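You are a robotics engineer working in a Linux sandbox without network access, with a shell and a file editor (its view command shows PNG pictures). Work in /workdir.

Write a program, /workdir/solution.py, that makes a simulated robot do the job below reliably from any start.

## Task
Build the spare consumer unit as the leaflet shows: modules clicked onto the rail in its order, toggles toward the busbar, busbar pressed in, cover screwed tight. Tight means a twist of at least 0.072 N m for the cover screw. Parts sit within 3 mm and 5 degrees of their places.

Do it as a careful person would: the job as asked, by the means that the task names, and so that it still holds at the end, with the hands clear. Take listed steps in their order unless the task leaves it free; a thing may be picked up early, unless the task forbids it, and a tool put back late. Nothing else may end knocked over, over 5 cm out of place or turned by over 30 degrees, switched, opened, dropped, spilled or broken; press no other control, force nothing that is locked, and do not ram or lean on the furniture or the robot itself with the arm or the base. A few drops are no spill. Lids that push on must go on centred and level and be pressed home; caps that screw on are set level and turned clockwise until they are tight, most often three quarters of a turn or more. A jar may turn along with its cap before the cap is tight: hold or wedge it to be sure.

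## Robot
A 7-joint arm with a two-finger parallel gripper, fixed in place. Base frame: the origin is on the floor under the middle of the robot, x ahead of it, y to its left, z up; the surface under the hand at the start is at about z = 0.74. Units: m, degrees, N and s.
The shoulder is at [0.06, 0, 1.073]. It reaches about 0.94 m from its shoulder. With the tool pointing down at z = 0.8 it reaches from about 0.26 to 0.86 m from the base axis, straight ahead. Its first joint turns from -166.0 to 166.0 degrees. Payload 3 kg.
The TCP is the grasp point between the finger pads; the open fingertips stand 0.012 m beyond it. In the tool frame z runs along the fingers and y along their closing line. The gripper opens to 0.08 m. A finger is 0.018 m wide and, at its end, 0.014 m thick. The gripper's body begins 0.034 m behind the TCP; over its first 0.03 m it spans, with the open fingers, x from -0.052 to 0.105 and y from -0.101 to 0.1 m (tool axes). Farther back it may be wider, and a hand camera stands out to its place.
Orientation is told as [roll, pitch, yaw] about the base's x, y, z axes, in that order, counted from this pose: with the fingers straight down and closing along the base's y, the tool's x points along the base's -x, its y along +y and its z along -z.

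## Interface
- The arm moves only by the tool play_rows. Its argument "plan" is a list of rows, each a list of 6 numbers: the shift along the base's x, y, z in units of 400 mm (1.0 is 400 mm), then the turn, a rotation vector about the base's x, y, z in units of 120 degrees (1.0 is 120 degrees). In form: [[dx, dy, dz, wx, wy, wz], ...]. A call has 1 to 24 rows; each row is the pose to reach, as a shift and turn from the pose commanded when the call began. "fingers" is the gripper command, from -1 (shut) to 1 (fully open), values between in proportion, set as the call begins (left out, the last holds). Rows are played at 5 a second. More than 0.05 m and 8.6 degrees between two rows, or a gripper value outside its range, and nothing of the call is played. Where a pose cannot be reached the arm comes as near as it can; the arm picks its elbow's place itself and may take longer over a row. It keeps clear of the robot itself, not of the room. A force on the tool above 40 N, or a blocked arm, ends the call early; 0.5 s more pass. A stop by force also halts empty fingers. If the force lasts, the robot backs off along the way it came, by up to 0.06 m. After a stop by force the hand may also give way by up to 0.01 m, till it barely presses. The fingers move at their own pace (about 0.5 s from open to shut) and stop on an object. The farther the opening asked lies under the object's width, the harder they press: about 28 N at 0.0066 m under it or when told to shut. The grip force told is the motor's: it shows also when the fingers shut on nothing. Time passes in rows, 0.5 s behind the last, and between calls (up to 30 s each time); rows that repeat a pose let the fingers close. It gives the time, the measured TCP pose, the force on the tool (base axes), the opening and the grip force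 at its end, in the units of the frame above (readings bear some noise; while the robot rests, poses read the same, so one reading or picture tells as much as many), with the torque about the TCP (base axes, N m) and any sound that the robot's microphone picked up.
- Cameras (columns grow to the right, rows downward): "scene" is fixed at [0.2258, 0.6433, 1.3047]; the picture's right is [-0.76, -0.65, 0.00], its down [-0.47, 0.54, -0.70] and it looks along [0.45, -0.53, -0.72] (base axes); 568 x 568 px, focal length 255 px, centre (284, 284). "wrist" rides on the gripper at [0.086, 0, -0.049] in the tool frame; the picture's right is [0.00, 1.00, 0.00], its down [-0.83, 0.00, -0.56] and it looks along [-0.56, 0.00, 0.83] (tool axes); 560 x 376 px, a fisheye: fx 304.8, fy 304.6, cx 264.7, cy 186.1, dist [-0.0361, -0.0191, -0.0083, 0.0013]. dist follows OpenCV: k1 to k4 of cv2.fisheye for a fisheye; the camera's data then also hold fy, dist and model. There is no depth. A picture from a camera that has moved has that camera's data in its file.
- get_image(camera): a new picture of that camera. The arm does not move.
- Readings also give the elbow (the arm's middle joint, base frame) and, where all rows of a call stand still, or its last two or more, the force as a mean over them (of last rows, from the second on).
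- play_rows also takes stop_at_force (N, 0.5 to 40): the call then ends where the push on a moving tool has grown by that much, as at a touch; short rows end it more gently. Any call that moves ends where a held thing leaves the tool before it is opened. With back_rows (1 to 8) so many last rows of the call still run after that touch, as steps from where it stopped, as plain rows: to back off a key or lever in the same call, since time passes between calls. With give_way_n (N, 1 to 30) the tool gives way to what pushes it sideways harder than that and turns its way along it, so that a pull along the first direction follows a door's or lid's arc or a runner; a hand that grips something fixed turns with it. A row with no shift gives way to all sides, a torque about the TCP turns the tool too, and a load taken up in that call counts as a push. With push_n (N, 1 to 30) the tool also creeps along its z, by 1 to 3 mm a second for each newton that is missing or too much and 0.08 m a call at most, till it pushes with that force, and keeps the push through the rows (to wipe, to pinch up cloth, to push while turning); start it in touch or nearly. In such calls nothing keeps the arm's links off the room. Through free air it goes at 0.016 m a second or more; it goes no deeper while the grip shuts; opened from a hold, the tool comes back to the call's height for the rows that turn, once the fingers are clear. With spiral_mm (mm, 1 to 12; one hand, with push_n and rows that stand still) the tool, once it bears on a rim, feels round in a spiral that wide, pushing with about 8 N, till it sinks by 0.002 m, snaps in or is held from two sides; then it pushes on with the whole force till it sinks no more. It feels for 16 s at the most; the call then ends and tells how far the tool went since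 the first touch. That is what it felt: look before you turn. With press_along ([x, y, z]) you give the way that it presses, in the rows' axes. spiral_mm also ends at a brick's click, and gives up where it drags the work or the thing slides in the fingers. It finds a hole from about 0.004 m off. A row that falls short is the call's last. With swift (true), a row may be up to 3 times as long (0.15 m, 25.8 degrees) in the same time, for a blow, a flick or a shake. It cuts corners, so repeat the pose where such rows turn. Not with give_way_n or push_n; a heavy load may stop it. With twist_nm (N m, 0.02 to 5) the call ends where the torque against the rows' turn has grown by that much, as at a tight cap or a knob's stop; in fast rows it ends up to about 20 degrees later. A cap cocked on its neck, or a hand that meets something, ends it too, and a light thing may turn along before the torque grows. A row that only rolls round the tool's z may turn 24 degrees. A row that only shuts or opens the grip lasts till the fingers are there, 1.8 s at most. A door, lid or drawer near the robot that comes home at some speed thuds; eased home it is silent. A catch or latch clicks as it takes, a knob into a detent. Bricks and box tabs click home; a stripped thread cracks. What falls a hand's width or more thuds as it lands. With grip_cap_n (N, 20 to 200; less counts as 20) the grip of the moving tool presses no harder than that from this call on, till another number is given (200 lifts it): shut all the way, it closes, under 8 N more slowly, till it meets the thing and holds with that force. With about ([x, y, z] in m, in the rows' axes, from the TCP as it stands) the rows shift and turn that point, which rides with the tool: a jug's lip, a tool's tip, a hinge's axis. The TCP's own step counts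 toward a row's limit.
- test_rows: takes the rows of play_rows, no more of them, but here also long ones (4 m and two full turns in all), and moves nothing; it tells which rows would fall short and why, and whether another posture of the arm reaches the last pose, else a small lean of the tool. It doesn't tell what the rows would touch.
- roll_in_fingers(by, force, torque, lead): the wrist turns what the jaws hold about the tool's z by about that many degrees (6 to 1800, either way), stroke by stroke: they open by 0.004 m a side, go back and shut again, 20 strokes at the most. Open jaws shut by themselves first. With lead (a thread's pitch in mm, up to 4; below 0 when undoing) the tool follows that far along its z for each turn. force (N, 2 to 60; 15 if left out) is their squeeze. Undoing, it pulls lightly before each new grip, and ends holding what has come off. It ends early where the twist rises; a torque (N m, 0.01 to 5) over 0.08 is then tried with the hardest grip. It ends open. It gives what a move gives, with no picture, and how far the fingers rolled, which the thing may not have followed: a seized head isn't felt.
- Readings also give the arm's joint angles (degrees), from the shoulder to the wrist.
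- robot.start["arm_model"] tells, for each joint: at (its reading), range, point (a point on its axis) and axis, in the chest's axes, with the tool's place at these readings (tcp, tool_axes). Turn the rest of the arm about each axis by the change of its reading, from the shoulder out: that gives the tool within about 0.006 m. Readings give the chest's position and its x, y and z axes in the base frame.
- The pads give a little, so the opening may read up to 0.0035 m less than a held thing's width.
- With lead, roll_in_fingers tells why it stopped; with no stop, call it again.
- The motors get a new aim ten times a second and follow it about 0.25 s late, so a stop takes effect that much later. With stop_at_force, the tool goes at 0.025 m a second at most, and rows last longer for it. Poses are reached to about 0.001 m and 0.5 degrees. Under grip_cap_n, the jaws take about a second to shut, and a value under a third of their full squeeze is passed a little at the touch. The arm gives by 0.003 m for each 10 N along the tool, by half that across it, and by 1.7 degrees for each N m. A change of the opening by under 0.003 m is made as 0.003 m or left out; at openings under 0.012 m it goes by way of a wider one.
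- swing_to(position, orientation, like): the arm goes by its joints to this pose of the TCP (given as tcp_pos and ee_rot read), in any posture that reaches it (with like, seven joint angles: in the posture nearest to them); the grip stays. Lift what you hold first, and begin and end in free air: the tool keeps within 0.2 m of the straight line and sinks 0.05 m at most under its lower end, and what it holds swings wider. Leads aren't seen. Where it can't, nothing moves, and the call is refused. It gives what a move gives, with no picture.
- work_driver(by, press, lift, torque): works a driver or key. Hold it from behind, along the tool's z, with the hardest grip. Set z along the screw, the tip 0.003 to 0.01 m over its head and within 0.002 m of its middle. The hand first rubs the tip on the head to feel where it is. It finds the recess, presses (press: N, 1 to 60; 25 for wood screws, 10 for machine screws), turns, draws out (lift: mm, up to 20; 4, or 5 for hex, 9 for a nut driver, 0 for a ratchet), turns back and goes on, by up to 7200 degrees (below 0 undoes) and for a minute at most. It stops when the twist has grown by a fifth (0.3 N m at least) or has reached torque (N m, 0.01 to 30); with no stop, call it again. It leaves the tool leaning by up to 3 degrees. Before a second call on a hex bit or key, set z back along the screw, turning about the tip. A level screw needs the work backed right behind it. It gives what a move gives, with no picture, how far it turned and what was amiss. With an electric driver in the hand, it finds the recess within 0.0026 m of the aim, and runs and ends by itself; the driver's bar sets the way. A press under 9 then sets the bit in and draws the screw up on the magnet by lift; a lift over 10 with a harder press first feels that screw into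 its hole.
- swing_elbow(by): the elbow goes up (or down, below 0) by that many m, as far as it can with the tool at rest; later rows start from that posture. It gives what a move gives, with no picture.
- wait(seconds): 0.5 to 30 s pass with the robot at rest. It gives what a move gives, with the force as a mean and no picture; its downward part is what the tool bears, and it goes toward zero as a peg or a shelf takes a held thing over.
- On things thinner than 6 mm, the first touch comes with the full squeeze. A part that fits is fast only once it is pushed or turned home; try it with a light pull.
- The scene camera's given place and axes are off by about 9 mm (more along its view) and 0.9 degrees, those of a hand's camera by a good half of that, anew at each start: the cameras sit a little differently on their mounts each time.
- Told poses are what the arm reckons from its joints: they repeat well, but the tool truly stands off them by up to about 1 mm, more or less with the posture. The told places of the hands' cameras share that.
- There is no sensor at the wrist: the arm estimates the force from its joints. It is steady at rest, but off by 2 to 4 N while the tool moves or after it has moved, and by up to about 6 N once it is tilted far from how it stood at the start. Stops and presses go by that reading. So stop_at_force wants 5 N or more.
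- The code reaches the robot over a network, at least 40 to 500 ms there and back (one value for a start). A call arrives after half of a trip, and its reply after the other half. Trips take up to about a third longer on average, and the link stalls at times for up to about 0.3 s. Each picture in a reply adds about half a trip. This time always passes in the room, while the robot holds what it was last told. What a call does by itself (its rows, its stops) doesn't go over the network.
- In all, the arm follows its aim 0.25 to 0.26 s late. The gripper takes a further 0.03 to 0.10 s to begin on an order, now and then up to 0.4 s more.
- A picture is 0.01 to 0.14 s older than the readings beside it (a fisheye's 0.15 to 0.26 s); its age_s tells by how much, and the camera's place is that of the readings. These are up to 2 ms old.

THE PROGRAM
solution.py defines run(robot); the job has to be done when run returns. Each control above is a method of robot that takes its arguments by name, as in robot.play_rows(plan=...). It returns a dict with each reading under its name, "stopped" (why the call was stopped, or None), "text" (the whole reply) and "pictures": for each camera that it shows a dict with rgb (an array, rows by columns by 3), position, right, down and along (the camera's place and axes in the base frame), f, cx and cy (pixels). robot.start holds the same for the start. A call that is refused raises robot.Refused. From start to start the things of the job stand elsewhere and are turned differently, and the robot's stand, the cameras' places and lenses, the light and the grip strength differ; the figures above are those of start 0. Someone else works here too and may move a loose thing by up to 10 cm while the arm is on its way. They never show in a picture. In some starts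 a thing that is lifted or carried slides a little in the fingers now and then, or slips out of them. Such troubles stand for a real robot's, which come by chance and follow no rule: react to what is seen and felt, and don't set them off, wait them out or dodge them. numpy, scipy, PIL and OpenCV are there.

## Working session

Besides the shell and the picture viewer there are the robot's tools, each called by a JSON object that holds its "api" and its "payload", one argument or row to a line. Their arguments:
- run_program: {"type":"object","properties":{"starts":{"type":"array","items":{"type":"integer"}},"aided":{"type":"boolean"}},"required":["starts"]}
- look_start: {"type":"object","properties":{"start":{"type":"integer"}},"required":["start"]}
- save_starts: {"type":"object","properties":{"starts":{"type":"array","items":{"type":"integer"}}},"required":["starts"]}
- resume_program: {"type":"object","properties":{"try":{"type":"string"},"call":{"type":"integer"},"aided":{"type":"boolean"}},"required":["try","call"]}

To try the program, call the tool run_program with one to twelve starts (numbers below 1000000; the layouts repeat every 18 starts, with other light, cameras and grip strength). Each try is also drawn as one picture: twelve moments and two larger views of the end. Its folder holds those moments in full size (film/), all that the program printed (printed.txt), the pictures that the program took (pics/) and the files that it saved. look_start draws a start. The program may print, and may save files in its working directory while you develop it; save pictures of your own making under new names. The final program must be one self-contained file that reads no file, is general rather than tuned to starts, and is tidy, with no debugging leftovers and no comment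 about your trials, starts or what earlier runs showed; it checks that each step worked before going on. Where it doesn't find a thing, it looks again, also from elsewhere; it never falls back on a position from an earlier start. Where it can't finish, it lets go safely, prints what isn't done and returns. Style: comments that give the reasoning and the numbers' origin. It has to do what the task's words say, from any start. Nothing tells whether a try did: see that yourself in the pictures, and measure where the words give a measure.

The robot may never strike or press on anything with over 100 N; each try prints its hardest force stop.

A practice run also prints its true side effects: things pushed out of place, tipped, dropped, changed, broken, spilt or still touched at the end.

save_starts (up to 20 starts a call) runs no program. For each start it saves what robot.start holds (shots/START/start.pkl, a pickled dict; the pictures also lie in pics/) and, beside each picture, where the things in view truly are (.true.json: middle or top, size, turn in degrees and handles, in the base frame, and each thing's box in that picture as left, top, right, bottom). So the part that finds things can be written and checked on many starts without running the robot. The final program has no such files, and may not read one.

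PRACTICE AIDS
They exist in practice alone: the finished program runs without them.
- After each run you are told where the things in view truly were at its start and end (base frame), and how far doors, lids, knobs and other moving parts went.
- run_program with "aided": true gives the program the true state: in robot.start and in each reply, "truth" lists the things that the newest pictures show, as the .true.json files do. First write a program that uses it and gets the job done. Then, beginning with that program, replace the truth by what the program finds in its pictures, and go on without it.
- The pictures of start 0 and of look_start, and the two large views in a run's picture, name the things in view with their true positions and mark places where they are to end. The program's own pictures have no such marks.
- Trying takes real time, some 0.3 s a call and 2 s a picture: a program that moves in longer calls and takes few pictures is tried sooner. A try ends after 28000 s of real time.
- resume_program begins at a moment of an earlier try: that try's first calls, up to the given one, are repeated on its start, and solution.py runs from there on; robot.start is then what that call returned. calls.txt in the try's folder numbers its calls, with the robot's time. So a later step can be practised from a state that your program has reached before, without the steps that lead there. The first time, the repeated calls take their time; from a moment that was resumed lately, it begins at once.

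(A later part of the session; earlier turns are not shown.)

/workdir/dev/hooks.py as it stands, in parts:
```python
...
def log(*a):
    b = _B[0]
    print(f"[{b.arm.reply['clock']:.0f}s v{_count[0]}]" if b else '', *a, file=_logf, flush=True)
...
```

```bash
cd /workdir/runs; cat > ../lg <<'EOF'
#!/bin/bash
# lg RUN from to [exclude-regex]
grep -v -E "${4:-sighting|  measure}" /workdir/runs/$1/log.txt | sed 's/np.float64//g; s/ up\[-\?0.0, 0.99, 0.16\]//g; s/ up\[-\?0.0, -\?0.0, 1.0\]//g; s/cover screw/screw/; s/ (the readings are from after the stop); the commanded pose is now the measured one//' | awk -F'[[s]' -v a=$2 -v b=$3 '$2>=a && $2<=b' | cut -c1-${W:-170}
EOF
chmod +x ../lg; ../lg 033_start18 135 740 "sighting|measure|feel|inspect|align|lowered|  screw [12]"
```

```text
[145s v25] move cover (10.2,-288.3,25.7) yaw0.0 (56.2,-288.2,52.5) y90 p-0 -> (-0.4,0.0,61.0) yaw0.0 (45.6,0.1,87.8) y90 p-0 w11 cost 0.0 FINAL
[163s v27] take True w 0.0118
[188s v28]   press False (-0.3,-0.2,35.9) yaw0.1 F [ 0.3  0.4 -3. ]
[191s v28] DONE mount_cover catches 0
[203s v31] move busbar (-149.0,-66.8,4.2) up[-1.0, -0.0, -0.0] yaw-6.3 (-193.3,-57.4,13.0) y-6 p0 -> (10.0,-240.0,4.2) up[-1.0, -0.0, 0.0] yaw30.0 (-31.2,-258.6,13.0) y30
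[211s v32] move busbar (-149.0,-66.8,4.2) up[-1.0, -0.0, -0.0] yaw-6.3 (-193.3,-57.4,13.0) y-6 p0 -> (10.0,-240.0,4.2) up[-1.0, 0.0, 0.0] yaw150.0 (46.7,-266.4,13.0) y150
[234s v34] take True w 0.016
[266s v38] move screw (-104.5,-37.7,3.7) yaw171.7 (-104.5,-37.7,15.7) y-180 p30 -> (-10.0,-300.0,5.7) yaw-98.3 (-10.0,-300.0,17.7) y-90 p30 w19 cost 1.6 
[274s v38]     posture [44.0, 21.0, -23.0, 135.0, -118.0, 4.0, -38.0]
[274s v39]   screw 3 0.9 (-105.2,-38.0,3.7) yaw170.8
[289s v39] take True w 0.0175
[325s v43] move screw (-9.1,-299.4,3.7) yaw-98.4 (-22.1,-297.5,14.6) y172 p-0 -> (60.0,-320.0,3.7) yaw60.0 (71.4,-326.6,14.6) y-30 p0 w8 cost 6.4 
[334s v44]   screw 3 0.83 (-9.9,-300.0,3.7) yaw-97.8
[344s v44] take True w 0.008
[375s v48] move screw (59.7,-317.7,3.7) yaw58.5 (68.6,-323.1,15.9) y-31 p50 -> (-0.4,113.0,76.0) yaw-45.0 (6.9,120.4,88.2) y-135 p-31 w8 cost 1.7 FINAL
[382s v49]   screw 3 0.88 (60.2,-317.8,3.7) yaw58.2
[395s v49] take True w 0.0076
[412s v50]     tip [  7.9 113.2  72. ] [-1.1  2.7  0.4] 0.0076
[414s v50]     tip [ -0.2 113.3  72. ] [0.5 1.  3.8] 0.0076
[416s v50]     tip [  0.  113.3  72. ] [0.2 1.  4. ] 0.0076
[419s v50]     tip [ -0.2 112.4  72. ] [0.4 0.9 5.3] 0.0076
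[421s v50]     tip [  0.6 113.9  72.1] [0.7 0.8 4. ] 0.0076
[423s v50]     tip [ -1.2 111.8  71.9] [-1.1  0.7  3.8] 0.0076
[425s v50]     tip [ -0.5 113.4  71.8] [-0.7  1.8  4. ] 0.0076
[428s v50]     tip [  0.5 112.7  72.1] [-1.5  1.4  2.3] 0.0076
[430s v50]     tip [ -0.2 114.3  71.8] [-0.8 -0.1  2.6] 0.0076
[432s v50]     tip [  1.  113.2  72. ] [-1.4  0.9  2.9] 0.0076
[434s v50]     tip [ -1.  113.3  72.1] [0.  1.  2.9] 0.0076
[436s v50]     tip [ -0.2 111.9  71.9] [-1.9  0.8  3.8] 0.0076
[439s v50]     tip [  1.6 114.1  72.1] [-0.6  0.6  2.1] 0.0076
[441s v50]     tip [ -1.8 111.2  70.6] [0.4 0.1 1.1] 0.0076
[445s v50]     tip [ -1.9 111.4  68.5] [0.7 1.9 0.2] 0.0076
[469s v50]   touch 0.7
[470s v50] DONE set_screw screw catches 0
[475s v50]     posture [52.0, -4.0, -62.0, 146.0, -5.0, 52.0, 3.0]
[477s v51]     ! out of reach, approached as far as the arm can: row 1 F [0.2 0.8 0. ] w 0.0 q [51.6, -3.7, -62.5, 146.1, -5.2, 51.8, 2.6]
[484s v53] move screw (-152.2,-325.2,3.7) yaw80.6 (-139.3,-327.4,14.6) y-9 p0 -> (-50.0,-370.0,3.7) yaw180.0 (-50.0,-356.9,14.6) y90 p-0 w8 cost 6.6 
[491s v54]   screw 3 0.88 (-151.9,-325.4,3.7) yaw80.2
[502s v54] take True w 0.008
[525s v56]     ! out of reach, approached as far as the arm can: row 1 F [ 0.7  0.6 -0.7] w 0.0167 q [-3.9, 14.2, -10.0, 124.4, 2.2, 57.7, -3.1]
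[532s v58] move screw (-50.5,-369.3,3.7) yaw-177.7 (-51.0,-358.9,15.9) y92 p50 -> (-0.2,-113.3,76.0) yaw-75.0 (9.8,-110.6,88.2) y-165 p-31 w8 cost 2.4 FINAL
[538s v59]   screw 3 0.91 (-51.1,-369.3,3.7) yaw-176.6
[550s v59] take True w 0.0076
[562s v60]     tip [   8.3 -112.8   72.8] [1.  1.4 1.4] 0.0076
[564s v60]     tip [  -0.4 -113.3   72.8] [0.  1.2 4.2] 0.0076
[567s v60]     tip [  -0.2 -113.2   72.8] [-0.8  0.2  3.2] 0.0076
[569s v60]     tip [  -1.  -112.9   73. ] [-1.6  1.   2.9] 0.0076
[571s v60]     tip [   1.1 -112.7   71. ] [ 0.7  1.2 -0.2] 0.0076
[575s v60]     tip [   1.1 -113.5   65.6] [-0.8 -2.   3.7] 0.0076
[592s v60]   touch 0.1
[593s v60] DONE set_screw screw catches 0
[598s v61] move screwdriver (-115.0,-291.8,13.2) up[-0.0, 1.0, 0.05] yaw179.5 (-114.3,-215.9,18.0) y89 p30 -> (-169.8,-69.7,61.8) up[-0.0, 0.84, 0.54] yaw180.0 (-169.8,-6
[616s v62] take True w 0.0327
[628s v62] DONE driver pivot 0.0315 (-170.0,-166.9,184.7) y90 p-0
[630s v62] DONE driver take 0.0315 (-169.9,-157.0,235.0) y90 p0
[643s v63]   tip 0.31 [  0.6  -0.3 179.7]
[648s v63]   land False expected 5.7 is 2.6 []
[660s v64]   tip 0.31 [  0.9  -0.3 179.9]
[666s v64]   land False expected 5.7 is 3.31 [0. 0.]
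[669s v64]   land False expected 5.7 is 2.7 [-1.7  0. ]
[672s v64]   land False expected 5.7 is 3.1 [ 0.  -1.7]
[676s v64]   land False expected 5.7 is 3.0 [0.  1.7]
[679s v64]   land False expected 5.7 is 3.3 [1.7 0. ]
[683s v64]   land False expected 5.7 is 3.0 [-1.7 -1.7]
[686s v64]   land False expected 5.7 is 3.1 [-1.7  1.7]
[690s v64]   land False expected 5.7 is 2.91 [ 1.7 -1.7]
[693s v64]   land False expected 5.7 is 3.5 [1.7 1.7]
[693s v64] tighten TROUBLE the driver doesn't find the screw's recess
[716s v64] DONE driver pivot 0.0315 (-115.8,-218.0,21.4) y90 p31
[723s v64] DONE driver put_back 0.0445 (-115.7,-218.7,68.2) y90 p30
[726s v64] freed
[731s v65] move screwdriver (-112.9,-297.1,13.2) up[-0.0, 1.0, 0.05] yaw179.0 (-111.6,-221.2,18.0) y89 p30 -> (-169.8,-69.7,61.8) up[-0.0, 0.84, 0.54] yaw180.0 (-169.8,-6
```

```bash
cd /workdir; wc -l src/*.py; ls runs | tail -12; cat lg; cat dev/t11.py; cat dev/hooks.py
```

```text
   305 src/a_geom.py
   187 src/b_arm.py
   251 src/c_sight.py
   337 src/d_find.py
   322 src/e_plan.py
   314 src/f_bench.py
   246 src/g_hand.py
   184 src/h_driver.py
   233 src/i_job.py
    11 src/j_run.py
  2390 total
032_start21
032_start23
032_start24
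032_start27
032_start35
033_start18
033_start20
033_start22
033_start24
033_start26
033_start29
033_start35
#!/bin/bash
# lg RUN from to [exclude-regex]
grep -v -E "${4:-sighting|  measure}" /workdir/runs/$1/log.txt | sed 's/np.float64//g; s/ up\[-\?0.0, 0.99, 0.16\]//g; s/ up\[-\?0.0, -\?0.0, 1.0\]//g; s/cover screw/screw/; s/ (the readings are from after the stop); the commanded pose is now the measured one//' | awk -F'[[s]' -v a=$2 -v b=$3 '$2>=a && $2<=b' | cut -c1-${W:-170}


def run(robot):
    arm = Arm(robot); b = Bench(arm); hand = Hand(b); job = Job(hand)
    try:
        job.attempt(b.get_to_know)
        log('mount', (b.mount.error*1000).round(1), 'base', b.frame[:3,3].round(4), round(b.heading,2), 'screws', [tell(s.pose, SCREW) for s in b.screws])
        for s in b.screws: job.attempt(job.rescue, s)
        job.attempt(job.mount_cover)
        for step, screw in itertools.product((job.set_screw, job.tighten), b.screws):
            job.attempt(step, screw)
        job.attempt(job.return_driver)
        b.look(b.at(z=.05), .25, b.heading, 70)
    except Trouble as e:
        print('TROUBLE', e)
    print([s.mounted + s.tight for s in b.screws], 'cpu', round(time.process_time()), 'clock', arm.reply['clock'])


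# ---- development hooks
import pickle, time
_count = [0]
_B = [None]
def _saving_snap(self):
    _B[0] = self
    r = self.arm.listen(self.arm.robot.get_image(camera="wrist")); picture = r["pictures"]["wrist"]
    if r.get('heard'): log('heard in get_image', r['heard'])
    _count[0] += 1
    p = {k: v for k, v in picture.items() if k != 'rgb'}
    p['jpg'] = cv2.imencode('.jpg', np.asarray(picture['rgb']), [cv2.IMWRITE_JPEG_QUALITY, 98, cv2.IMWRITE_JPEG_SAMPLING_FACTOR, cv2.IMWRITE_JPEG_SAMPLING_FACTOR_444])[1]
    pickle.dump(dict(pic=p, tool=self.arm.pose, opening=self.arm.opening, mount=self.mount.error, white=self.mount.white, base=self.base.pose,
                     clock=self.arm.reply['clock'], leaflet=self.leaflet.pose, board=self.board.pose,
                     held=self.held and (self.loose + self.screws).index(self.held), in_hand=self.in_hand,
                     things=[(t.name, t.pose, t.mounted) for t in self.loose + self.screws]), open(f'v{_count[0]:03d}.pkl', 'wb'))
    view = View(picture, self.arm.pose, self.arm.opening, self.mount); view.number = _count[0]
    return view
Bench.snap = _saving_snap
_logf = open('log.txt', 'w')
def log(*a):
    b = _B[0]
    print(f"[{b.arm.reply['clock']:.0f}s v{_count[0]}]" if b else '', *a, file=_logf, flush=True)
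def tell(p, shape=None):
    if p is None: return 'none'
    l = inverse(_B[0].frame) @ p; m = (carry(l, shape.middle) if shape else l[:3, 3]) * 1000
    return f"({m[0]:.1f},{m[1]:.1f},{m[2]:.1f}) up{np.round(l[2,:3],2).tolist()} yaw{bearing(l[:3,0] if abs(l[2,0])<.7 else l[:3,1]):.1f}"
def telltool(p):
    t = inverse(_B[0].frame) @ p
    return f"({t[0,3]*1e3:.1f},{t[1,3]*1e3:.1f},{t[2,3]*1e3:.1f}) y{wrap(tool_yaw(t)):.0f} p{np.degrees(np.arcsin(t[2,0])):.0f}"
def wrapf(owner, name, after):
    f = getattr(owner, name) if owner else globals()[name]
    def g(*a, **k):
        try: r = f(*a, **k)
        except Trouble as e:
            log(name, 'TROUBLE', e); raise
        after(r, *a, **k); return r
    setattr(owner, name, g) if owner else globals().__setitem__(name, g)
def _mv(m, *a):
    log('move', m.part.name, tell(m.start, m.part.shape), telltool(m.start @ m.grip.tool), '->', tell(m.goal, m.part.shape), telltool(m.goal @ m.grip.tool), f'w{m.grip.width*1e3:.0f} cost {m.cost:.1f}', 'FINAL' * m.final)
wrapf(None, 'next_move', _mv)
wrapf(None, 'find', lambda r, t, *a: log('find', t.name, round(r[0], 2), tell(r[1], t.shape)))
_measure = measure
def measure(t, views, *a):
    r = _measure(t, views, *a)
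    if len(views) <= 2 and (len(views) == 2 or r < 0.3): log('  measure', t.name, len(views), round(r, 2), tell(t.pose, t.shape))
    return r
wrapf(Bench, 'review', lambda r, *a: r and log('gone', [t.name for t in r]))
wrapf(Hand, 'take', lambda r, h, *a: log('take', r, 'w', h.arm.opening))
wrapf(Hand, 'feel', lambda r, h, *a, **k: log('  feel', r, tell(h.held_pose) if h.bench.held else telltool(h.arm.pose), 'F', h.arm.force))
_inspect = Hand.inspect
def _ins(h, *a, **k):
    old = h.bench.in_hand
    try: return _inspect(h, *a, **k)
    finally:
        d = h.bench.in_hand @ inverse(old)
        log('inspect', round(getattr(h, 'merit', 0), 2), 'slid', round(getattr(h,'slid',0)*1e3,1), np.round(d[:3, 3] * 1e3, 1), np.round(np.degrees(rotation_between(old, h.bench.in_hand)), 1))
Hand.inspect = _ins
def _play(r, arm, *a, **k):
    extra = [l for l in arm.reply['text'].split('\n') if not l.startswith(('clock','tcp_pos','ee_rot','force:','ft_torque','gripper_width','finger_force','joint','elbow','chest','mean force')) and 'as much as was asked' not in l and not l.startswith('stops so far')]
    if extra: log('    !', ' / '.join(extra)[:300], 'F', arm.force, 'w', arm.opening, 'q', arm.reply['joint angles'] if 'snap' not in extra[0] else '')
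wrapf(Arm, 'play', _play)
wrapf(Arm, 'lift_elbow', _play)
wrapf(Arm, 'move', lambda *a, **k: None)
wrapf(Hand, 'sighting', lambda r, h, *g: r is not None and log('  sighting', round(h.merit, 2), np.round((r @ inverse(h.bench.in_hand))[:3, 3] * 1e3, 1), np.round(np.degrees(rotation_between(h.bench.in_hand, r)), 1)))
wrapf(Hand, 'press', lambda r, h, *a: log('  press', r, tell(h.held_pose) if h.bench.held else telltool(h.arm.pose), 'F', h.arm.force))
def resume(robot, run, n):
    """state of an earlier try at its picture n"""
    start = robot.start
    robot.start = {**pickle.load(open(f"/workdir/shots/{int(run.split('start')[1]) % 18}/start.pkl", 'rb'))}
    arm = Arm(robot); b = Bench(arm); robot.start = start; arm._note(start); arm.aim = arm.pose
    d = pickle.load(open(f'/workdir/runs/{run}/v{n:03d}.pkl', 'rb'))
    b.mount.error = d['mount']; b.mount.white = d['white']; b.base.pose = d['base']; b.board.pose = d.get('board', d['base']); b.leaflet.pose = d['leaflet']
    for t, (nm, p, m) in zip(b.loose + b.screws, d['things']): t.pose, t.mounted = p, m
    _B[0] = b
    return arm, b, Hand(b)
def _reaches(self, goals):
    try: t = self.robot.test_rows(plan=self._rows(goals))["text"]
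    except self.robot.Refused as e: t = 'refused ' + str(e)
    if 'every row is in reach' not in t: log('    test', telltool(goals[-1]), t[:200].replace('\n', ' / '), np.round(self.reply['joint angles']).tolist())
    return 'every row is in reach' in t
Arm.reaches = _reaches
wrapf(Hand, 'free', lambda *a: log('freed'))
wrapf(Bench, 'travel', lambda r, b, *a: (abs(b.arm.reply['joint angles'][4]) > 90 or abs(b.arm.reply['joint angles'][2]) > 60) and log('    posture', np.round(b.arm.reply['joint angles']).tolist()))
for _n in ('mount_module', 'mount_busbar', 'mount_cover', 'set_screw'): wrapf(Job, _n, lambda r, j, *a, n=_n: log('DONE', n, *[t.name for t in a], 'catches', j.arm.catches))
for _n in ('rescue', 'check_catches'): wrapf(Job, _n, lambda *a: None)
wrapf(CloseUps, 'screw', lambda r, c: log('  screw', len(c.views), round(r[0], 2), tell(r[1], SCREW)))
wrapf(Bench, 'align', lambda r, b, v: log('  align', tell(b.base.pose)))
wrapf(Hand, 'touch', lambda r, *a: log('  touch', round(r * 1e3, 1)))
wrapf(Hand, 'lower_to', lambda r, h, p, g: log('  lowered', tell(p.pose, p.shape), telltool(h.arm.pose)))
_height = Job.height
def _h(j):
    r = _height(j)
    if j.bench.held.shape is SCREW: log('    tip', (carry(inverse(j.bench.base.pose) @ j.hand.held_pose, (0, 0, -.018)) * 1e3).round(1), j.arm.force, j.arm.opening)
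    return r
Job.height = _h
wrapf(None, 'find_tip', lambda r, *a: log('  tip', round(r[0], 2), (r[1] * 1e3).round(1)))
wrapf(Screwdriver, 'land', lambda r, s, screw, *a: log('  land', r, 'expected', round((screw.pose[2,3]-s.level-RECESS) * 1e3, 2), 'is', round(s.height() * 1e3, 2), (np.array(a)*1e3).round(1)))
def _roll(r, s, angles, **k):
    if angles[-1]: log('    roll', round(angles[-1]), r, 'h', round(s.height() * 1e3, 2), 'T', s.arm.reply['ft_torque'][2], 'F', s.arm.force[2], 'w', s.arm.opening, 'q7', s.arm.reply['joint angles'][6], 'lag', round(wrap(tool_yaw(s.arm.pose) - tool_yaw(s.arm.aim)), 1))
wrapf(Screwdriver, 'roll', _roll)
for _n in ('take', 'put_back', 'tighten', 'pivot'): wrapf(Screwdriver, _n, lambda r, s, *a, n=_n: log('DONE driver', n, s.arm.opening, telltool(s.arm.pose)))
wrapf(Screwdriver, 'gauge', lambda *a: None)
wrapf(Screwdriver, 'withdraw', lambda *a: None)
wrapf(Job, 'recover', lambda *a: None)
wrapf(Job, 'return_driver', lambda r, j: log('DONE return', tell(j.bench.driver.pose, DRIVER), 'home', tell(j.bench.driver.home, DRIVER)))
```

```bash
cd /workdir; cat src/i_job.py src/j_run.py
```

```text
# ---------------------------------------------------------------------------- the job

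TRIES = 6


class Job:
    """The leaflet's steps."""

    def __init__(self, hand):
        self.hand, self.bench, self.arm = hand, hand.bench, hand.arm
        self.driver, self.miscount = Screwdriver(hand), 0

    def tool(self, x=0.0, y=0.0, z=0.0):
        """The tool's pose that holds the part so many mm off its place."""
        return self.hand.tool_for(self.bench.base.pose @ pose(np.array([x, y, z]) * MM) @ self.bench.held.place)

    def height(self):
        """How many mm over its place the held part is."""
        return (self.arm.pose[2, 3] - self.tool()[2, 3]) / MM

    def hover(self, *offset):
        """Carries the part over its place, and looks how it sits and where the unit is."""
        self.bench.travel(self.tool(*offset))
        self.bench.align(self.hand.inspect())

    def leave(self):
        """Lets go of a part that is in its place."""
        part = self.bench.held
        self.hand.let_go()
        part.pose, part.mounted = self.bench.base.pose @ part.place, True

    def attempt(self, step, *arguments):
        """Tries a step until it has worked; after trouble the hand is freed and looks anew."""
        for count in range(1, TRIES + 1):
            try:
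                if count > 1:
                    self.recover()
                return step(*arguments)
            except Trouble:
                if count == TRIES:
                    raise

    def recover(self):
        """Ends with empty fingers, well above the bench."""
        hand, arm = self.hand, self.arm
        if self.driver.in_use and hand.holds():
            arm.aim = arm.pose
            self.driver.withdraw(0.025)
            self.driver.put_back()
        self.driver.in_use = False
        hand.free()

    def rescue(self, screw):
        """A screw that lies where the finished unit would keep the hand out is moved first."""
        bench = self.bench

        def cost(things):
            planner = Planner(self.arm.joints, screw, things, bench.frame)
            pinch = planner.pinch()
            return min(planner.costs(screw.spun(screw.pose)).min(), pinch.cost if pinch else np.inf)

        if screw.pose is not None:
            built = [part.placed(bench.base.pose @ part.place) for part in (*bench.modules, bench.cover)]
            if cost(built + [bench.base, bench.board, bench.leaflet]) >= max(4, cost(bench.things(screw))):
                self.hand.fetch(screw, park=True)

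    def mount_module(self, module):
        hand, bench, arm = self.hand, self.bench, self.arm
        hand.fetch(module)
        # Brushing a neighbour pops it off the rail. So where there is room the module comes down
        # 3 mm beside it, closes up just above the rail's end stops, and tries from the far side inward.
        later = bench.modules[bench.modules.index(module) + 1:]
        beside, first = (3, 0.4) if not later else (0, 0) if later[0].mounted else (3, 1)
        self.hover(0, beside, 80)
        arm.move(self.tool(0, beside, 78))
        if hand.feel(self.tool(0, beside, 14), step=0.005):
            raise Trouble(f"the {module.name} met something on its way to the rail")
        for x, y in ((0, 0), (0, -0.6), (-1, 0), (1, 0), (0, -1.2), (0, 0.8), (-1, -0.8), (1, -0.8), (-2, 0), (2, 0)):
            arm.settle(self.tool(x + 0.5, first + y, 13))
            hand.feel(self.tool(x + 0.5, first + y, -3), step=0.002)
            if self.height() < 3.5 and hand.press(30):
                return self.leave()
        raise Trouble(f"the {module.name} doesn't click onto the rail")

    def check_catches(self):
        """Counts by ear whether all that has clicked still holds. A module that has popped off
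        is pressed on again; one that has left its place counts as loose again."""
        bench = self.bench

        def mounted():
            return [part for part in (*bench.modules, bench.busbar) if part.mounted]

        def missing():
            return len(mounted()) - self.arm.catches - self.miscount

        if missing() > 0 and not bench.busbar.mounted:
            views = [bench.look(bench.base.middle, 0.24, bench.heading + yaw, 62) for yaw in (-30, 40)]
            bench.align(views[-1])
            for module in mounted():
                trial = module.placed(module.pose)
                merit = fit([trial], views, bench.things(module), (6, 4, 3, 2, 1.5))
                metres, degrees = gap(trial.pose, module.pose)
                if metres > 3.5 * MM or degrees > 5 or merit * colour_match(trial, views, bench.things(module)) < 0.15:
                    module.pose, module.mounted = trial.pose, False
        for module in reversed(bench.modules):
            if module.mounted and missing() > 0:
                # Clear of the toggle; the shut fingers are 18 mm wide along the rail.
                self.hand.poke(carry(module.pose, (0.009, 0, 0.068)), bench.heading + 90, 24)
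        self.miscount += missing()

    def mount_busbar(self):
        hand, bench, arm, busbar = self.hand, self.bench, self.arm, self.bench.busbar
        hand.fetch(busbar)
        self.hover(0, 0, 42)
        if hand.feel(self.tool(0, 0, 13), step=0.004):
            raise Trouble("the busbar met something on its way to the modules")
        # The prongs have 0.7 mm to spare in the modules' slot, and are 8.8 mm long.
        for x in (0, -0.8, 0.8, -1.6, 1.6, -2.4, 2.4, -3.2, 3.2):
            arm.settle(self.tool(x, 0, 12))
            hand.feel(self.tool(x, 0, -2), step=0.002)
            if self.height() < 6:
                break
        else:
            raise Trouble("the busbar's prongs don't find their slot")
        snaps = arm.heard["snap"]
        self.leave()
        hand.poke(carry(busbar.pose, (0, 0, 0.0258)), bench.heading, 35)
        if arm.heard["snap"] == snaps:
            busbar.mounted = False
            raise Trouble("the busbar doesn't snap in")

    def mount_cover(self):
        hand, bench, arm = self.hand, self.bench, self.arm
        # The cover in the hand will hide the base.
        bench.align(bench.look(bench.base.middle, 0.25, bench.heading + 45, 75))
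        hand.fetch(bench.cover)
        bench.travel(self.tool(0, 0, 58))
        hand.inspect()
        arm.move(self.tool(0, 0, 56))
        hand.feel(self.tool(0, 0, 10), step=0.004)
        for x, y in spots(2, 2, 0.7):
            arm.settle(self.tool(x, y, max(9, self.height() + 2)))
            hand.feel(self.tool(x, y, -4), step=0.002)
            if self.height() < 3:
                hand.press(15)
                return self.leave()
        raise Trouble("the cover doesn't go on")

    def set_screw(self, screw):
        """Stands a screw in its hole. Held by a corner of the fingers it would be turned aside
        if it were dragged, so it pecks for the hole, which leaves it 0.5 mm."""
        hand, bench, arm = self.hand, self.bench, self.arm
        hand.fetch(screw)
        self.hover(0, 0, 50)
        arm.move(self.tool(7, 0, 13), step=0.02)
        hand.feel(self.tool(7, 0, 0), step=0.002)
        level = self.height()  # with its tip on the cover: 5 as planned
        if not 2.5 < level < 9:
            raise Trouble("the screw doesn't sit in the fingers as planned")
        # The pads centre it, so it is the less sure along them.
        along = bearing(np.cross(self.tool()[:3, 1] @ bench.base.pose[:3, :3], Z))
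        for spot in spots(3.6, 1.5, 0.7):
            x, y, _ = carry(turn(Z, along), (*spot, 0))
            over, down = (self.tool(x, y, level + z) for z in (2.5, -1.6))
            arm.play([shift(z=over[2, 3] - arm.aim[2, 3]) @ arm.aim] * 2 + [over] * 3 + [down] * 2)
            hand.check_hold()
            if self.height() < level - 0.8:
                hand.feel(self.tool(x, y, level - 9), step=0.002)
                if self.height() < level - 2.5:
                    break
        else:
            raise Trouble("the screw doesn't find its hole")
        hand.rise(0.5 * MM)
        self.leave()
        # It drops on until its thread meets the post's, with the head's top 8.5 mm over the cover.
        screw.pose = shift(z=-0.0045) @ screw.pose
        higher = hand.touch(screw.pose[:3, 3], bench.heading + 90 * np.sign(-screw.place[1, 3]))
        hand.rise(0.02)
        if abs(higher) > 2.5 * MM:
            screw.mounted = False
            raise Trouble("the screw doesn't stand in its hole")


    def tighten(self, screw):
        if not self.driver.in_use:
            self.driver.take()
        self.driver.tighten(screw)

    def return_driver(self):
        """Puts the driver back, and looks that it lies where it lay."""
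        for _ in range(3):
            if self.driver.in_use:
                self.driver.put_back()
            self.bench.locate(self.bench.driver)
            if self.driver.is_home():
                return
            self.driver.take()
        raise Trouble("the screwdriver doesn't stay in its place")

    def build(self):
        bench = self.bench
        self.attempt(bench.get_to_know)
        for screw in bench.screws:
            self.attempt(self.rescue, screw)
        for _ in range(2 * len(bench.modules)):
            loose = [module for module in bench.modules if not module.mounted]
            if loose:
                self.attempt(self.mount_module, loose[0])
                self.attempt(self.check_catches)
        if not all(module.mounted for module in bench.modules):
            raise Trouble("the modules don't stay on the rail")
        for step in (self.mount_busbar, self.check_catches, self.mount_cover):
            self.attempt(step)
        for step, screw in itertools.product((self.set_screw, self.tighten), bench.screws):
            self.attempt(step, screw)
        self.attempt(self.return_driver)

    def give_up(self):
        """Lets go in the usual way if that works, and else on whatever is under the hand."""
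        for way in (self.recover, self.hand.free):
            try:
                return way()
            except Trouble:
                self.arm.aim = self.arm.pose

    def undone(self):
        bench = self.bench
        parts = (*bench.modules, bench.busbar, bench.cover, *bench.screws)
        return [f"{part.name} not mounted" for part in parts if not part.mounted] \
            + [f"{screw.name} not tight" for screw in bench.screws if screw.mounted and not screw.tight] \
            + ["screwdriver not put back"] * (bench.driver.home is not None and not self.driver.is_home())


def run(robot):
    job = Job(Hand(Bench(Arm(robot))))
    try:
        job.build()
    except Trouble as trouble:
        print(f"Gave up: {trouble}.")
        job.give_up()
    undone = job.undone()
    print("Not done: " + ", ".join(undone) + "." if undone else "The unit is built and both screws are tight.")
```

```bash
cd /workdir; cat src/g_hand.py src/h_driver.py
```

```text
# ---------------------------------------------------------------------------- taking and putting

TOUCH = 6        # N; the force reading drifts by up to 4 N while the arm moves
# How far a held thing may be off in the tool's frame: the pads centre it and square it up.
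HELD = np.array([0.004, 0.0003, 0.004, 0.01, 0.1, 0.01])


def spots(reach_x, reach_y, step):
    """Offsets that fill an ellipse, from its middle outward."""
    offsets = grid(max(reach_x, reach_y), step)[:, :2]
    sizes = np.hypot(*(offsets / (reach_x, reach_y)).T)
    return offsets[np.argsort(sizes, kind="stable")[:np.sum(sizes <= 1)]]


def squared_up(in_hand, planned):
    """A part's pose in the tool's frame once the pads have centred it and turned its faces
    parallel to them, which leaves only its shifts along them and its turn between them."""
    error = in_hand @ inverse(planned)
    return shift(error[0, 3], 0, error[2, 3]) @ turn(Y, np.degrees(rotation_between(planned, in_hand)[1])) @ planned


class Hand:
    """Takes parts, carries them and puts them down."""

    def __init__(self, bench):
        self.bench, self.arm = bench, bench.arm
        self.move, self.seen = None, None

    def tool_for(self, where):
        """The tool's pose that puts the held part there."""
        return where @ inverse(self.bench.in_hand)

    @property
    def held_pose(self):
        return self.arm.pose @ self.bench.in_hand

    def holds(self):
        """The pads give by up to 3.5 mm, also round a screw's shank."""
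        grip = self.move.grip
        least = 1.5 * MM if grip.rough else grip.width - 3.5 * MM
        return least < self.arm.opening < grip.width + 2 * MM and self.arm.reply["finger_force"] > 5

    def check_hold(self):
        if not self.holds():
            raise Trouble(f"the {self.bench.held.name} is not in the fingers")

    def feel(self, goal, force=TOUCH, step=0.003):
        """Goes toward a pose until the tool touches something; tells whether it did. The force
        reading may stop it in free air, so a stop counts only if 2 mm more won't move it."""
        arm, touched = self.arm, False
        way = unit(goal[:3, 3] - arm.aim[:3, 3])
        for _ in range(6):
            stopped = arm.play(arm.line(arm.aim, goal, step), stop_at_force=force)
            arm.aim = here = arm.pose
            if stopped:
                arm.play([pose(2 * MM * way) @ here] * 2)
                touched = (arm.pose - here)[:3, 3] @ way < 0.8 * MM
                arm.play([arm.pose])
            if self.bench.held:
                self.check_hold()
            if touched or not stopped or (goal - arm.pose)[:3, 3] @ way < 0:
                break
        return touched

    def rise(self, height):
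        self.arm.move(shift(z=height) @ self.arm.aim, step=0.015)

    def fetch(self, part, park=False):
        """Ends with the part in a grip in which it can be mounted, or with park, leaves it on
        a free place instead."""
        bench, mover, views = self.bench, part, None
        for _ in range(20):
            views = views or bench.locate(mover)
            anchor = bench.frame if part is bench.driver else bench.base.pose
            goals = [] if park else part.spun(anchor @ part.place)
            move = next_move(self.arm.joints, part, goals, bench.things(), bench.frame)
            if move.part is not mover:
                mover, views = move.part, None
            elif self.take(move, views):
                if move.final:
                    part.place = inverse(anchor) @ move.goal
                    return
                self.put(move.goal)
                if park and mover is part:
                    return
                mover, views = part, None
        raise Trouble(f"the {part.name} can't be brought into a good grip")

    def take(self, move, views):
        """Takes the part, unless a last look from just above shows that the plan is stale."""
        bench, arm, part, grip = self.bench, self.arm, move.part, move.grip
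        part.pose, self.move = move.start, move
        arm.grip(grip.width + 2 * grip.room)
        try:
            bench.travel(shift(z=0.05) @ part.pose @ grip.tool)
        except NoWay:
            part.failures[id(grip)] += 3
            return False
        if not bench.measure(part, views + [bench.snap()]):
            raise Trouble(f"the {part.name} has moved")
        moved, degrees = part.middle - carry(move.start, part.shape.middle), gap(part.pose, move.start)[1]
        if np.linalg.norm(moved) > 3 * MM or degrees > (10 if part.shape is SCREW else 4) and not grip.rough:
            return False
        if grip.rough:  # there is no room to go anywhere else
            part.pose = move.start
        self.lower_to(part, grip)
        if part.home is None:
            part.home = part.pose
        arm.grip(0)
        if not self.holds():
            raise Trouble(f"the fingers missed the {part.name}")
        bench.held, bench.in_hand = part, squared_up(inverse(arm.pose) @ part.pose, inverse(grip.tool))
        if not part.shape.round:
            self.seen = self.sighting(bench.in_hand)
            if self.seen is None:
                self.let_go()
                raise Trouble(f"the {part.name} isn't in the fingers as planned")
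        self.rise(0.03)
        self.check_hold()
        return True

    def lower_to(self, part, grip):
        """Brings the open fingers down round a part. The pictures tell heights only to 1.5 mm,
        so fingers that are to come nearer to the ground than that feel for it."""
        bench, arm, tool = self.bench, self.arm, part.pose @ grip.tool
        spare = Relief(bench.things(part), bench.frame).clearance(tool, fingers(arm.opening), 0)[0]
        arm.move(shift(z=0.035) @ tool)
        near = spare < 1.5 * MM
        if self.feel(shift(z=0.005 * near) @ tool, TOUCH + 1, 0.005) \
                or near and self.feel(shift(z=-0.004) @ tool, TOUCH + 1, 0.0015):
            higher = arm.pose[2, 3] + min(spare, MM) - tool[2, 3]
            if higher > 3 * MM:
                raise Trouble(f"the fingers met something on their way to the {part.name}")
            if near:
                part.pose = shift(z=higher) @ part.pose
            tool = shift(z=higher) @ tool
        arm.settle(tool)

    def sighting(self, guess, view=None):
        """The held part's pose in the tool's frame as a picture shows it, or None."""
        bench = self.bench
        view, others, tool = view or bench.snap(), bench.things(), self.arm.pose
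        fits = []
        for tilt in (0, 0, -6, 6, -14, 14, -25, 25):
            trial = bench.held.placed(tool @ turn(Y, tilt) @ guess)
            if fits:  # it isn't where it was
                slide(trial, [view], others, grid(0.012, 0.001, tool[:3, 0], tool[:3, 2]))
            share = fit([trial], [view], others, (8, 6, 4, 3, 2, 2), HELD, tool[:3, :3])
            fits.append((share, inverse(tool) @ trial.pose))
            if fits[0][0] > 0.5:
                break
        merit, seen = max(fits, key=lambda f: f[0])
        self.merit = merit
        return seen if merit > 0.3 else None

    def inspect(self):
        """Looks whether the part has slid in the fingers, and gives the view. From so near, a fit
        is off by up to 2 mm along the line of sight, but by the same each time: its change counts."""
        bench = self.bench
        self.check_hold()
        view = bench.snap()
        if bench.held.shape.round:
            return view
        seen = self.sighting(self.seen, view)
        if seen is None:
            raise Trouble(f"it is unclear how the {bench.held.name} sits in the fingers")
        corners = np.array(list(itertools.product(*zip(bench.held.shape.low, bench.held.shape.high))))
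        self.slid = np.linalg.norm(carry(seen, corners) - carry(self.seen, corners), axis=1).mean()
        if self.slid > 1.5 * MM:
            bench.in_hand, self.seen = seen @ inverse(self.seen) @ bench.in_hand, seen
        return view

    def press(self, most):
        """Presses straight down from a touch until something snaps, then eases off. The arm
        springs sideways under load, so the aim gives way to the side force that this makes."""
        arm = self.arm
        snaps, zero = arm.heard["snap"], arm.force
        for depth in [4, 2.5] + [1.5] * 10:
            aside = np.clip((arm.force - zero)[:2], -5, 5) * 0.2 * MM
            arm.play([shift(*aside, -depth * MM) @ arm.aim] * 2)
            if arm.heard["snap"] > snaps or arm.force[2] > most:
                break
        arm.play([arm.pose] * 2)
        return arm.heard["snap"] > snaps

    def touch(self, point, yaw):
        """Feels for a point from above with the shut fingers; gives how much higher it is."""
        tool = tool_pose(point + FINGERTIP * Z, yaw)
        self.arm.grip(0)
        self.bench.travel(shift(z=0.015) @ tool)
        self.feel(shift(z=-0.008) @ tool, step=0.002)
        return self.arm.pose[2, 3] - tool[2, 3]

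    def poke(self, point, yaw, most):
        """Presses on a point from above with the shut fingers."""
        if self.touch(point, yaw) > -5 * MM:
            self.press(most)
        self.rise(0.02)

    def let_go(self):
        part = self.bench.held
        part.pose = self.held_pose
        self.arm.grip(self.move.grip.width + 2 * self.move.grip.room)
        self.bench.held = None
        self.rise(0.05)

    def put(self, where, inspect=True):
        """Sets the held part down on a free place."""
        self.bench.travel(shift(z=0.03) @ self.tool_for(where))
        if inspect:
            self.inspect()
        tool = self.tool_for(where)
        self.arm.move(shift(z=0.028) @ tool)
        self.feel(shift(z=-0.005) @ tool)
        self.let_go()

    def free(self):
        """After trouble: ends with empty fingers well above the bench. A part that is still
        held is set down; one that has slipped out is looked for."""
        bench, arm, move = self.bench, self.arm, self.move
        arm.play([arm.pose] * 2)
        arm.aim = arm.pose
        if move:
            move.part.failures[id(move.grip)] += 1
        if bench.held and self.holds():
            planner = Planner(arm.joints, bench.held, bench.things(), bench.frame)
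            places = [move.start] + planner.free_places()
            costs = planner.costs(places)[:, [grip is move.grip for grip in bench.held.grips]]
            try:
                self.put(places[costs.argmin()], inspect=False)
            except Trouble:
                arm.aim = arm.pose
                if bench.held and self.holds():
                    self.feel(shift(z=bench.frame[2, 3] + BENCH - arm.pose[2, 3]) @ arm.pose, step=0.005)
                    self.let_go()
        lost, last_seen = bench.held, bench.held and bench.held.placed(self.held_pose).middle
        bench.held = self.move = None
        if arm.opening > 2 * MM and arm.reply["finger_force"] > 5:  # they have shut on something unplanned
            arm.grip(arm.opening + 0.008)
        if bench.frame is not None:
            arm.play(arm.line(arm.aim, shift(z=max(0, bench.frame[2, 3] + 0.14 - arm.aim[2, 3])) @ arm.aim, 0.015))
            arm.aim = arm.pose
        if lost:
            bench.search(lost, last_seen)


# ---------------------------------------------------------------------------- the screwdriver

LEAD = 0.8 * MM    # of the M5 thread
STROKE = 270       # degrees: the most of the cross's quarter turns that the last joint has room for
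RECESS = 2.8 * MM  # how far the tip sinks into a screw's head


def find_tip(view, guess):
    """The driver's tip in the tool's frame, at the guess's length: where a dark rod with a
    round end stands out from the white cover. Gives (merit, tip); a true one has over 0.2."""
    angles = np.radians(np.r_[np.arange(-90, 91, 15), [-90, 90] * 4])
    outward = np.stack([np.cos(angles), np.sin(angles), 0 * angles], 1) * MM
    back = np.r_[[4.5] * 13, np.repeat((8, 12, 16, 20), 2)][:, None] * MM * Z
    tips = guess + grid(0.012, 0.0003)
    inside, outside = (np.log(view.sample(view.rgb, view.project(carry(view.tool, tips[:, None] - back + r * outward)))
                              .mean(-1) + 4) for r in (1.8, 3.8))
    merit = (outside - inside).mean(1)
    return merit.max(), tips[merit.argmax()]


class Screwdriver:
    """Takes the driver, stands it in line with the tool and works it stroke by stroke."""

    def __init__(self, hand):
        self.hand, self.bench, self.arm = hand, hand.bench, hand.arm
        self.part, self.in_use = self.bench.driver, False

    @property
    def tip(self):
        """In the tool's frame."""
        return self.bench.in_hand[:3, 3]

    @property
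    def level(self):
        return self.bench.base.pose[2, 3] + PLATE

    def hold(self, tip):
        """Notes where the tip is; from there the driver runs through the TCP."""
        self.bench.in_hand = pose(tip) @ turn(Y, np.degrees(np.arctan2(tip[0], tip[2]))) @ turn(X, 180)

    def pivot(self, tip, axis):
        """Swings the driver about a point for its tip until it lies along an axis. The tool
        keeps its orientation, so the round handle turns between the pads, which takes 2 N."""
        arm, start, length = self.arm, self.hand.held_pose[:3, 2], np.linalg.norm(self.tip)
        stopped = arm.play([pose(tip + length * unit(start + (axis - start) * part), arm.aim[:3, :3])
                            for part in (*np.linspace(0, 1, 21), 1, 1)])
        arm.aim = arm.pose
        self.hold(carry(inverse(arm.pose), tip))
        self.hand.check_hold()
        if stopped:
            raise Trouble("the driver doesn't swing between the fingers")

    def take(self):
        """The driver lies flat and can't be taken from behind. So it is taken aslant, and its
        shank is then pushed upright against the end of the screws' block."""
        hand, bench, arm = self.hand, self.bench, self.arm
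        hand.fetch(self.part)
        self.in_use, tool = True, hand.tool_for(bench.frame @ self.part.place)
        bench.travel(shift(z=0.04) @ tool)
        if hand.feel(tool, step=0.005):
            raise Trouble("the driver met something on its way to the block")
        arm.move(tool)
        self.pivot(bench.at(*CORNER), Z)
        arm.move(pose(0.01 * bench.frame[:3, 1] + 0.05 * Z) @ arm.aim, step=0.02)

    def put_back(self):
        """Stands the tip on its old place, or as near as there is room, and swings the handle down."""
        hand, bench, part, grip = self.hand, self.bench, self.part, self.hand.move.grip
        planner, home = Planner(self.arm.joints, part, bench.things(), bench.frame), part.placed(part.home)
        places = [nudged(home.pose, np.r_[x, y, 0, 0, 0, angle], home.middle)
                  for x, y in spots(0.03, 0.03, 0.01) for angle in (0, -0.2, 0.2)] + planner.free_places()
        places = [spun for place in places for spun in part.spun(place)]
        away = [np.linalg.norm(carry(place, DRIVER.skin) - carry(home.pose, DRIVER.skin), axis=1).mean() for place in places]
        costs = planner.costs(places, [grip])[:, 0] + 200 * np.array(away)
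        place = places[np.where(planner.relief.clearance(places, DRIVER.skin, 2) > -3 * MM, costs, np.inf).argmin()]
        tool = pose(place[:3, 3], (place @ grip.tool)[:3, :3]) @ pose(-self.tip)
        bench.travel(shift(z=0.025) @ tool)
        hand.feel(shift(z=-0.025) @ tool, step=0.003)
        tip = hand.held_pose[:3, 3]
        self.pivot(tip, unit(carry(place, np.linalg.norm(self.tip) * Z) + 0.004 * Z - tip))
        hand.feel(shift(z=-0.008) @ self.arm.aim, step=0.002)
        self.in_use = False
        hand.let_go()
        part.pose = place

    def is_home(self):
        """The task allows 5 cm and 30 degrees; this allows 4 cm and 25."""
        part, home = self.part, self.part.placed(self.part.home)
        return part.pose is not None and self.bench.held is not part \
            and np.linalg.norm(part.middle - home.middle) < 0.04 and part.pose[:3, 2] @ home.pose[:3, 2] > 0.91

    def tool(self, screw, height, x=0.0, y=0.0):
        """The tool's pose at the start of a stroke, with the tip at a height over the cover
        and off the screw by x and y. The last joint is then half a stroke from its middle."""
        tip = carry(self.bench.base.pose, (x, screw.place[1, 3] + y, 0)) * (1, 1, 0) + (self.level + height) * Z
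        roll = self.arm.joints.limits[6].mean() - STROKE / 2
        return tool_pose(tip, bearing(tip - self.arm.joints.points[0]) - roll) @ pose(-self.tip)

    def height(self):
        """How high over the cover the tip is."""
        return self.hand.held_pose[2, 3] - self.level

    def gauge(self, screw):
        """Measures on the bare cover beside a screw where the tip is: its length by touch and
        the rest in a picture, which also shows where the unit stands."""
        hand, bench, arm = self.hand, self.bench, self.arm
        spot = (-0.042, -0.008 * np.sign(screw.place[1, 3]))
        bench.travel(self.tool(screw, 0.025, *spot))
        if not hand.feel(self.tool(screw, -0.012, *spot), step=0.002):
            raise Trouble("the driver's tip doesn't meet the cover")
        self.hold(self.tip + self.height() * Z)
        arm.move(self.tool(screw, 0.008, *spot))
        view = bench.snap()
        merit, tip = find_tip(view, self.tip * Z)
        if merit < 0.15 or tip[2] > 0.19:  # beyond that, the pads leave the handle
            raise Trouble("the driver has slid in the fingers")
        self.hold(tip)
        bench.align(view)
        hand.rise(0.012)

    def land(self, screw, x=0.0, y=0.0):
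        """Sets the tip down on the screw; tells whether it is in the recess. Until their
        crosses line up it stands 1.3 mm higher than the recess's floor."""
        arm, floor = self.arm, screw.pose[2, 3] - RECESS - self.level
        over = self.tool(screw, floor + RECESS + 0.005, x, y)
        arm.move(pose((*over[:2, 3], max(over[2, 3], arm.aim[2, 3])), over[:3, :3]), over, step=0.02)
        miss = carry(over, self.tip) - carry(arm.pose, self.tip)
        self.hand.feel(pose(miss - (RECESS + 0.0075) * Z) @ arm.pose, step=0.002)
        return abs(self.height() - floor) < 2.1 * MM

    def roll(self, angles, **options):
        """Presses on with about 6 N and turns clockwise about the tip, following the thread."""
        arm = self.arm
        start = pose((*arm.aim[:2, 3], arm.pose[2, 3] - 0.0025), arm.aim[:3, :3])
        stopped = arm.play([start @ pose(self.tip) @ turn(Z, angle) @ pose(angle / 360 * LEAD * Z - self.tip)
                            for angle in angles], **options)
        self.hand.check_hold()
        return stopped

    def withdraw(self, height):
        """A tip that still bears on the recess's flanks sticks in it and would lift the unit,
        so it first turns back, by less than the play between them."""
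        arm = self.arm
        arm.play([arm.aim @ pose(self.tip) @ turn(Z, -10) @ pose(-self.tip)])
        arm.aim = arm.pose
        arm.move(shift(z=height) @ arm.aim, step=0.003)

    def snug(self):
        """A stroke in steps, with the twist read at rest; tells whether it has risen. The task asks
        for 0.072 N m and single readings scatter by as much, so two in a row must be far above that."""
        twists = [self.arm.reply["ft_torque"][2]] * 2
        for _ in range(STROKE // 9):
            self.roll([9])
            twists.append(self.arm.reply["ft_torque"][2])
            grown = np.array(twists[-2:]) - np.median(twists[:-2])
            if grown.min() > 0.18 and grown.mean() > 0.27 or grown[-1] > 0.6:
                return True
        return False

    def tighten(self, screw):
        """Nine strokes bring the head down on the cover, where the tip is 1 mm over it."""
        hand, arm = self.hand, self.arm
        self.gauge(screw)
        slowly = False
        for _ in range(16):
            if not self.land(screw):  # the driver may have slid in the fingers
                hand.rise(0.015)
                self.gauge(screw)
                if not any(self.land(screw, *spot * MM) for spot in spots(2.5, 2.5, 1.7)):
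                    raise Trouble("the driver doesn't find the screw's recess")
            self.roll([0, 0])
            if slowly or screw.pose[2, 3] - self.level < RECESS + 2 * MM:
                slowly, screw.tight = False, self.snug() and self.height() < 2.5 * MM
            else:
                slowly = bool(self.roll(np.arange(1, 25) * STROKE / 24, twist_nm=0.4))
            screw.pose = shift(z=self.level + self.height() + RECESS - screw.pose[2, 3]) @ screw.pose
            self.withdraw(0.008)
            if screw.tight:
                return hand.rise(0.02)
            back = arm.reply["joint angles"][6] - arm.joints.limits[6].mean() + STROKE / 2
            arm.play([arm.aim @ turn(Z, -angle) for angle in np.linspace(0, back, 16)[1:]])
        raise Trouble("the screw doesn't get tight")
```

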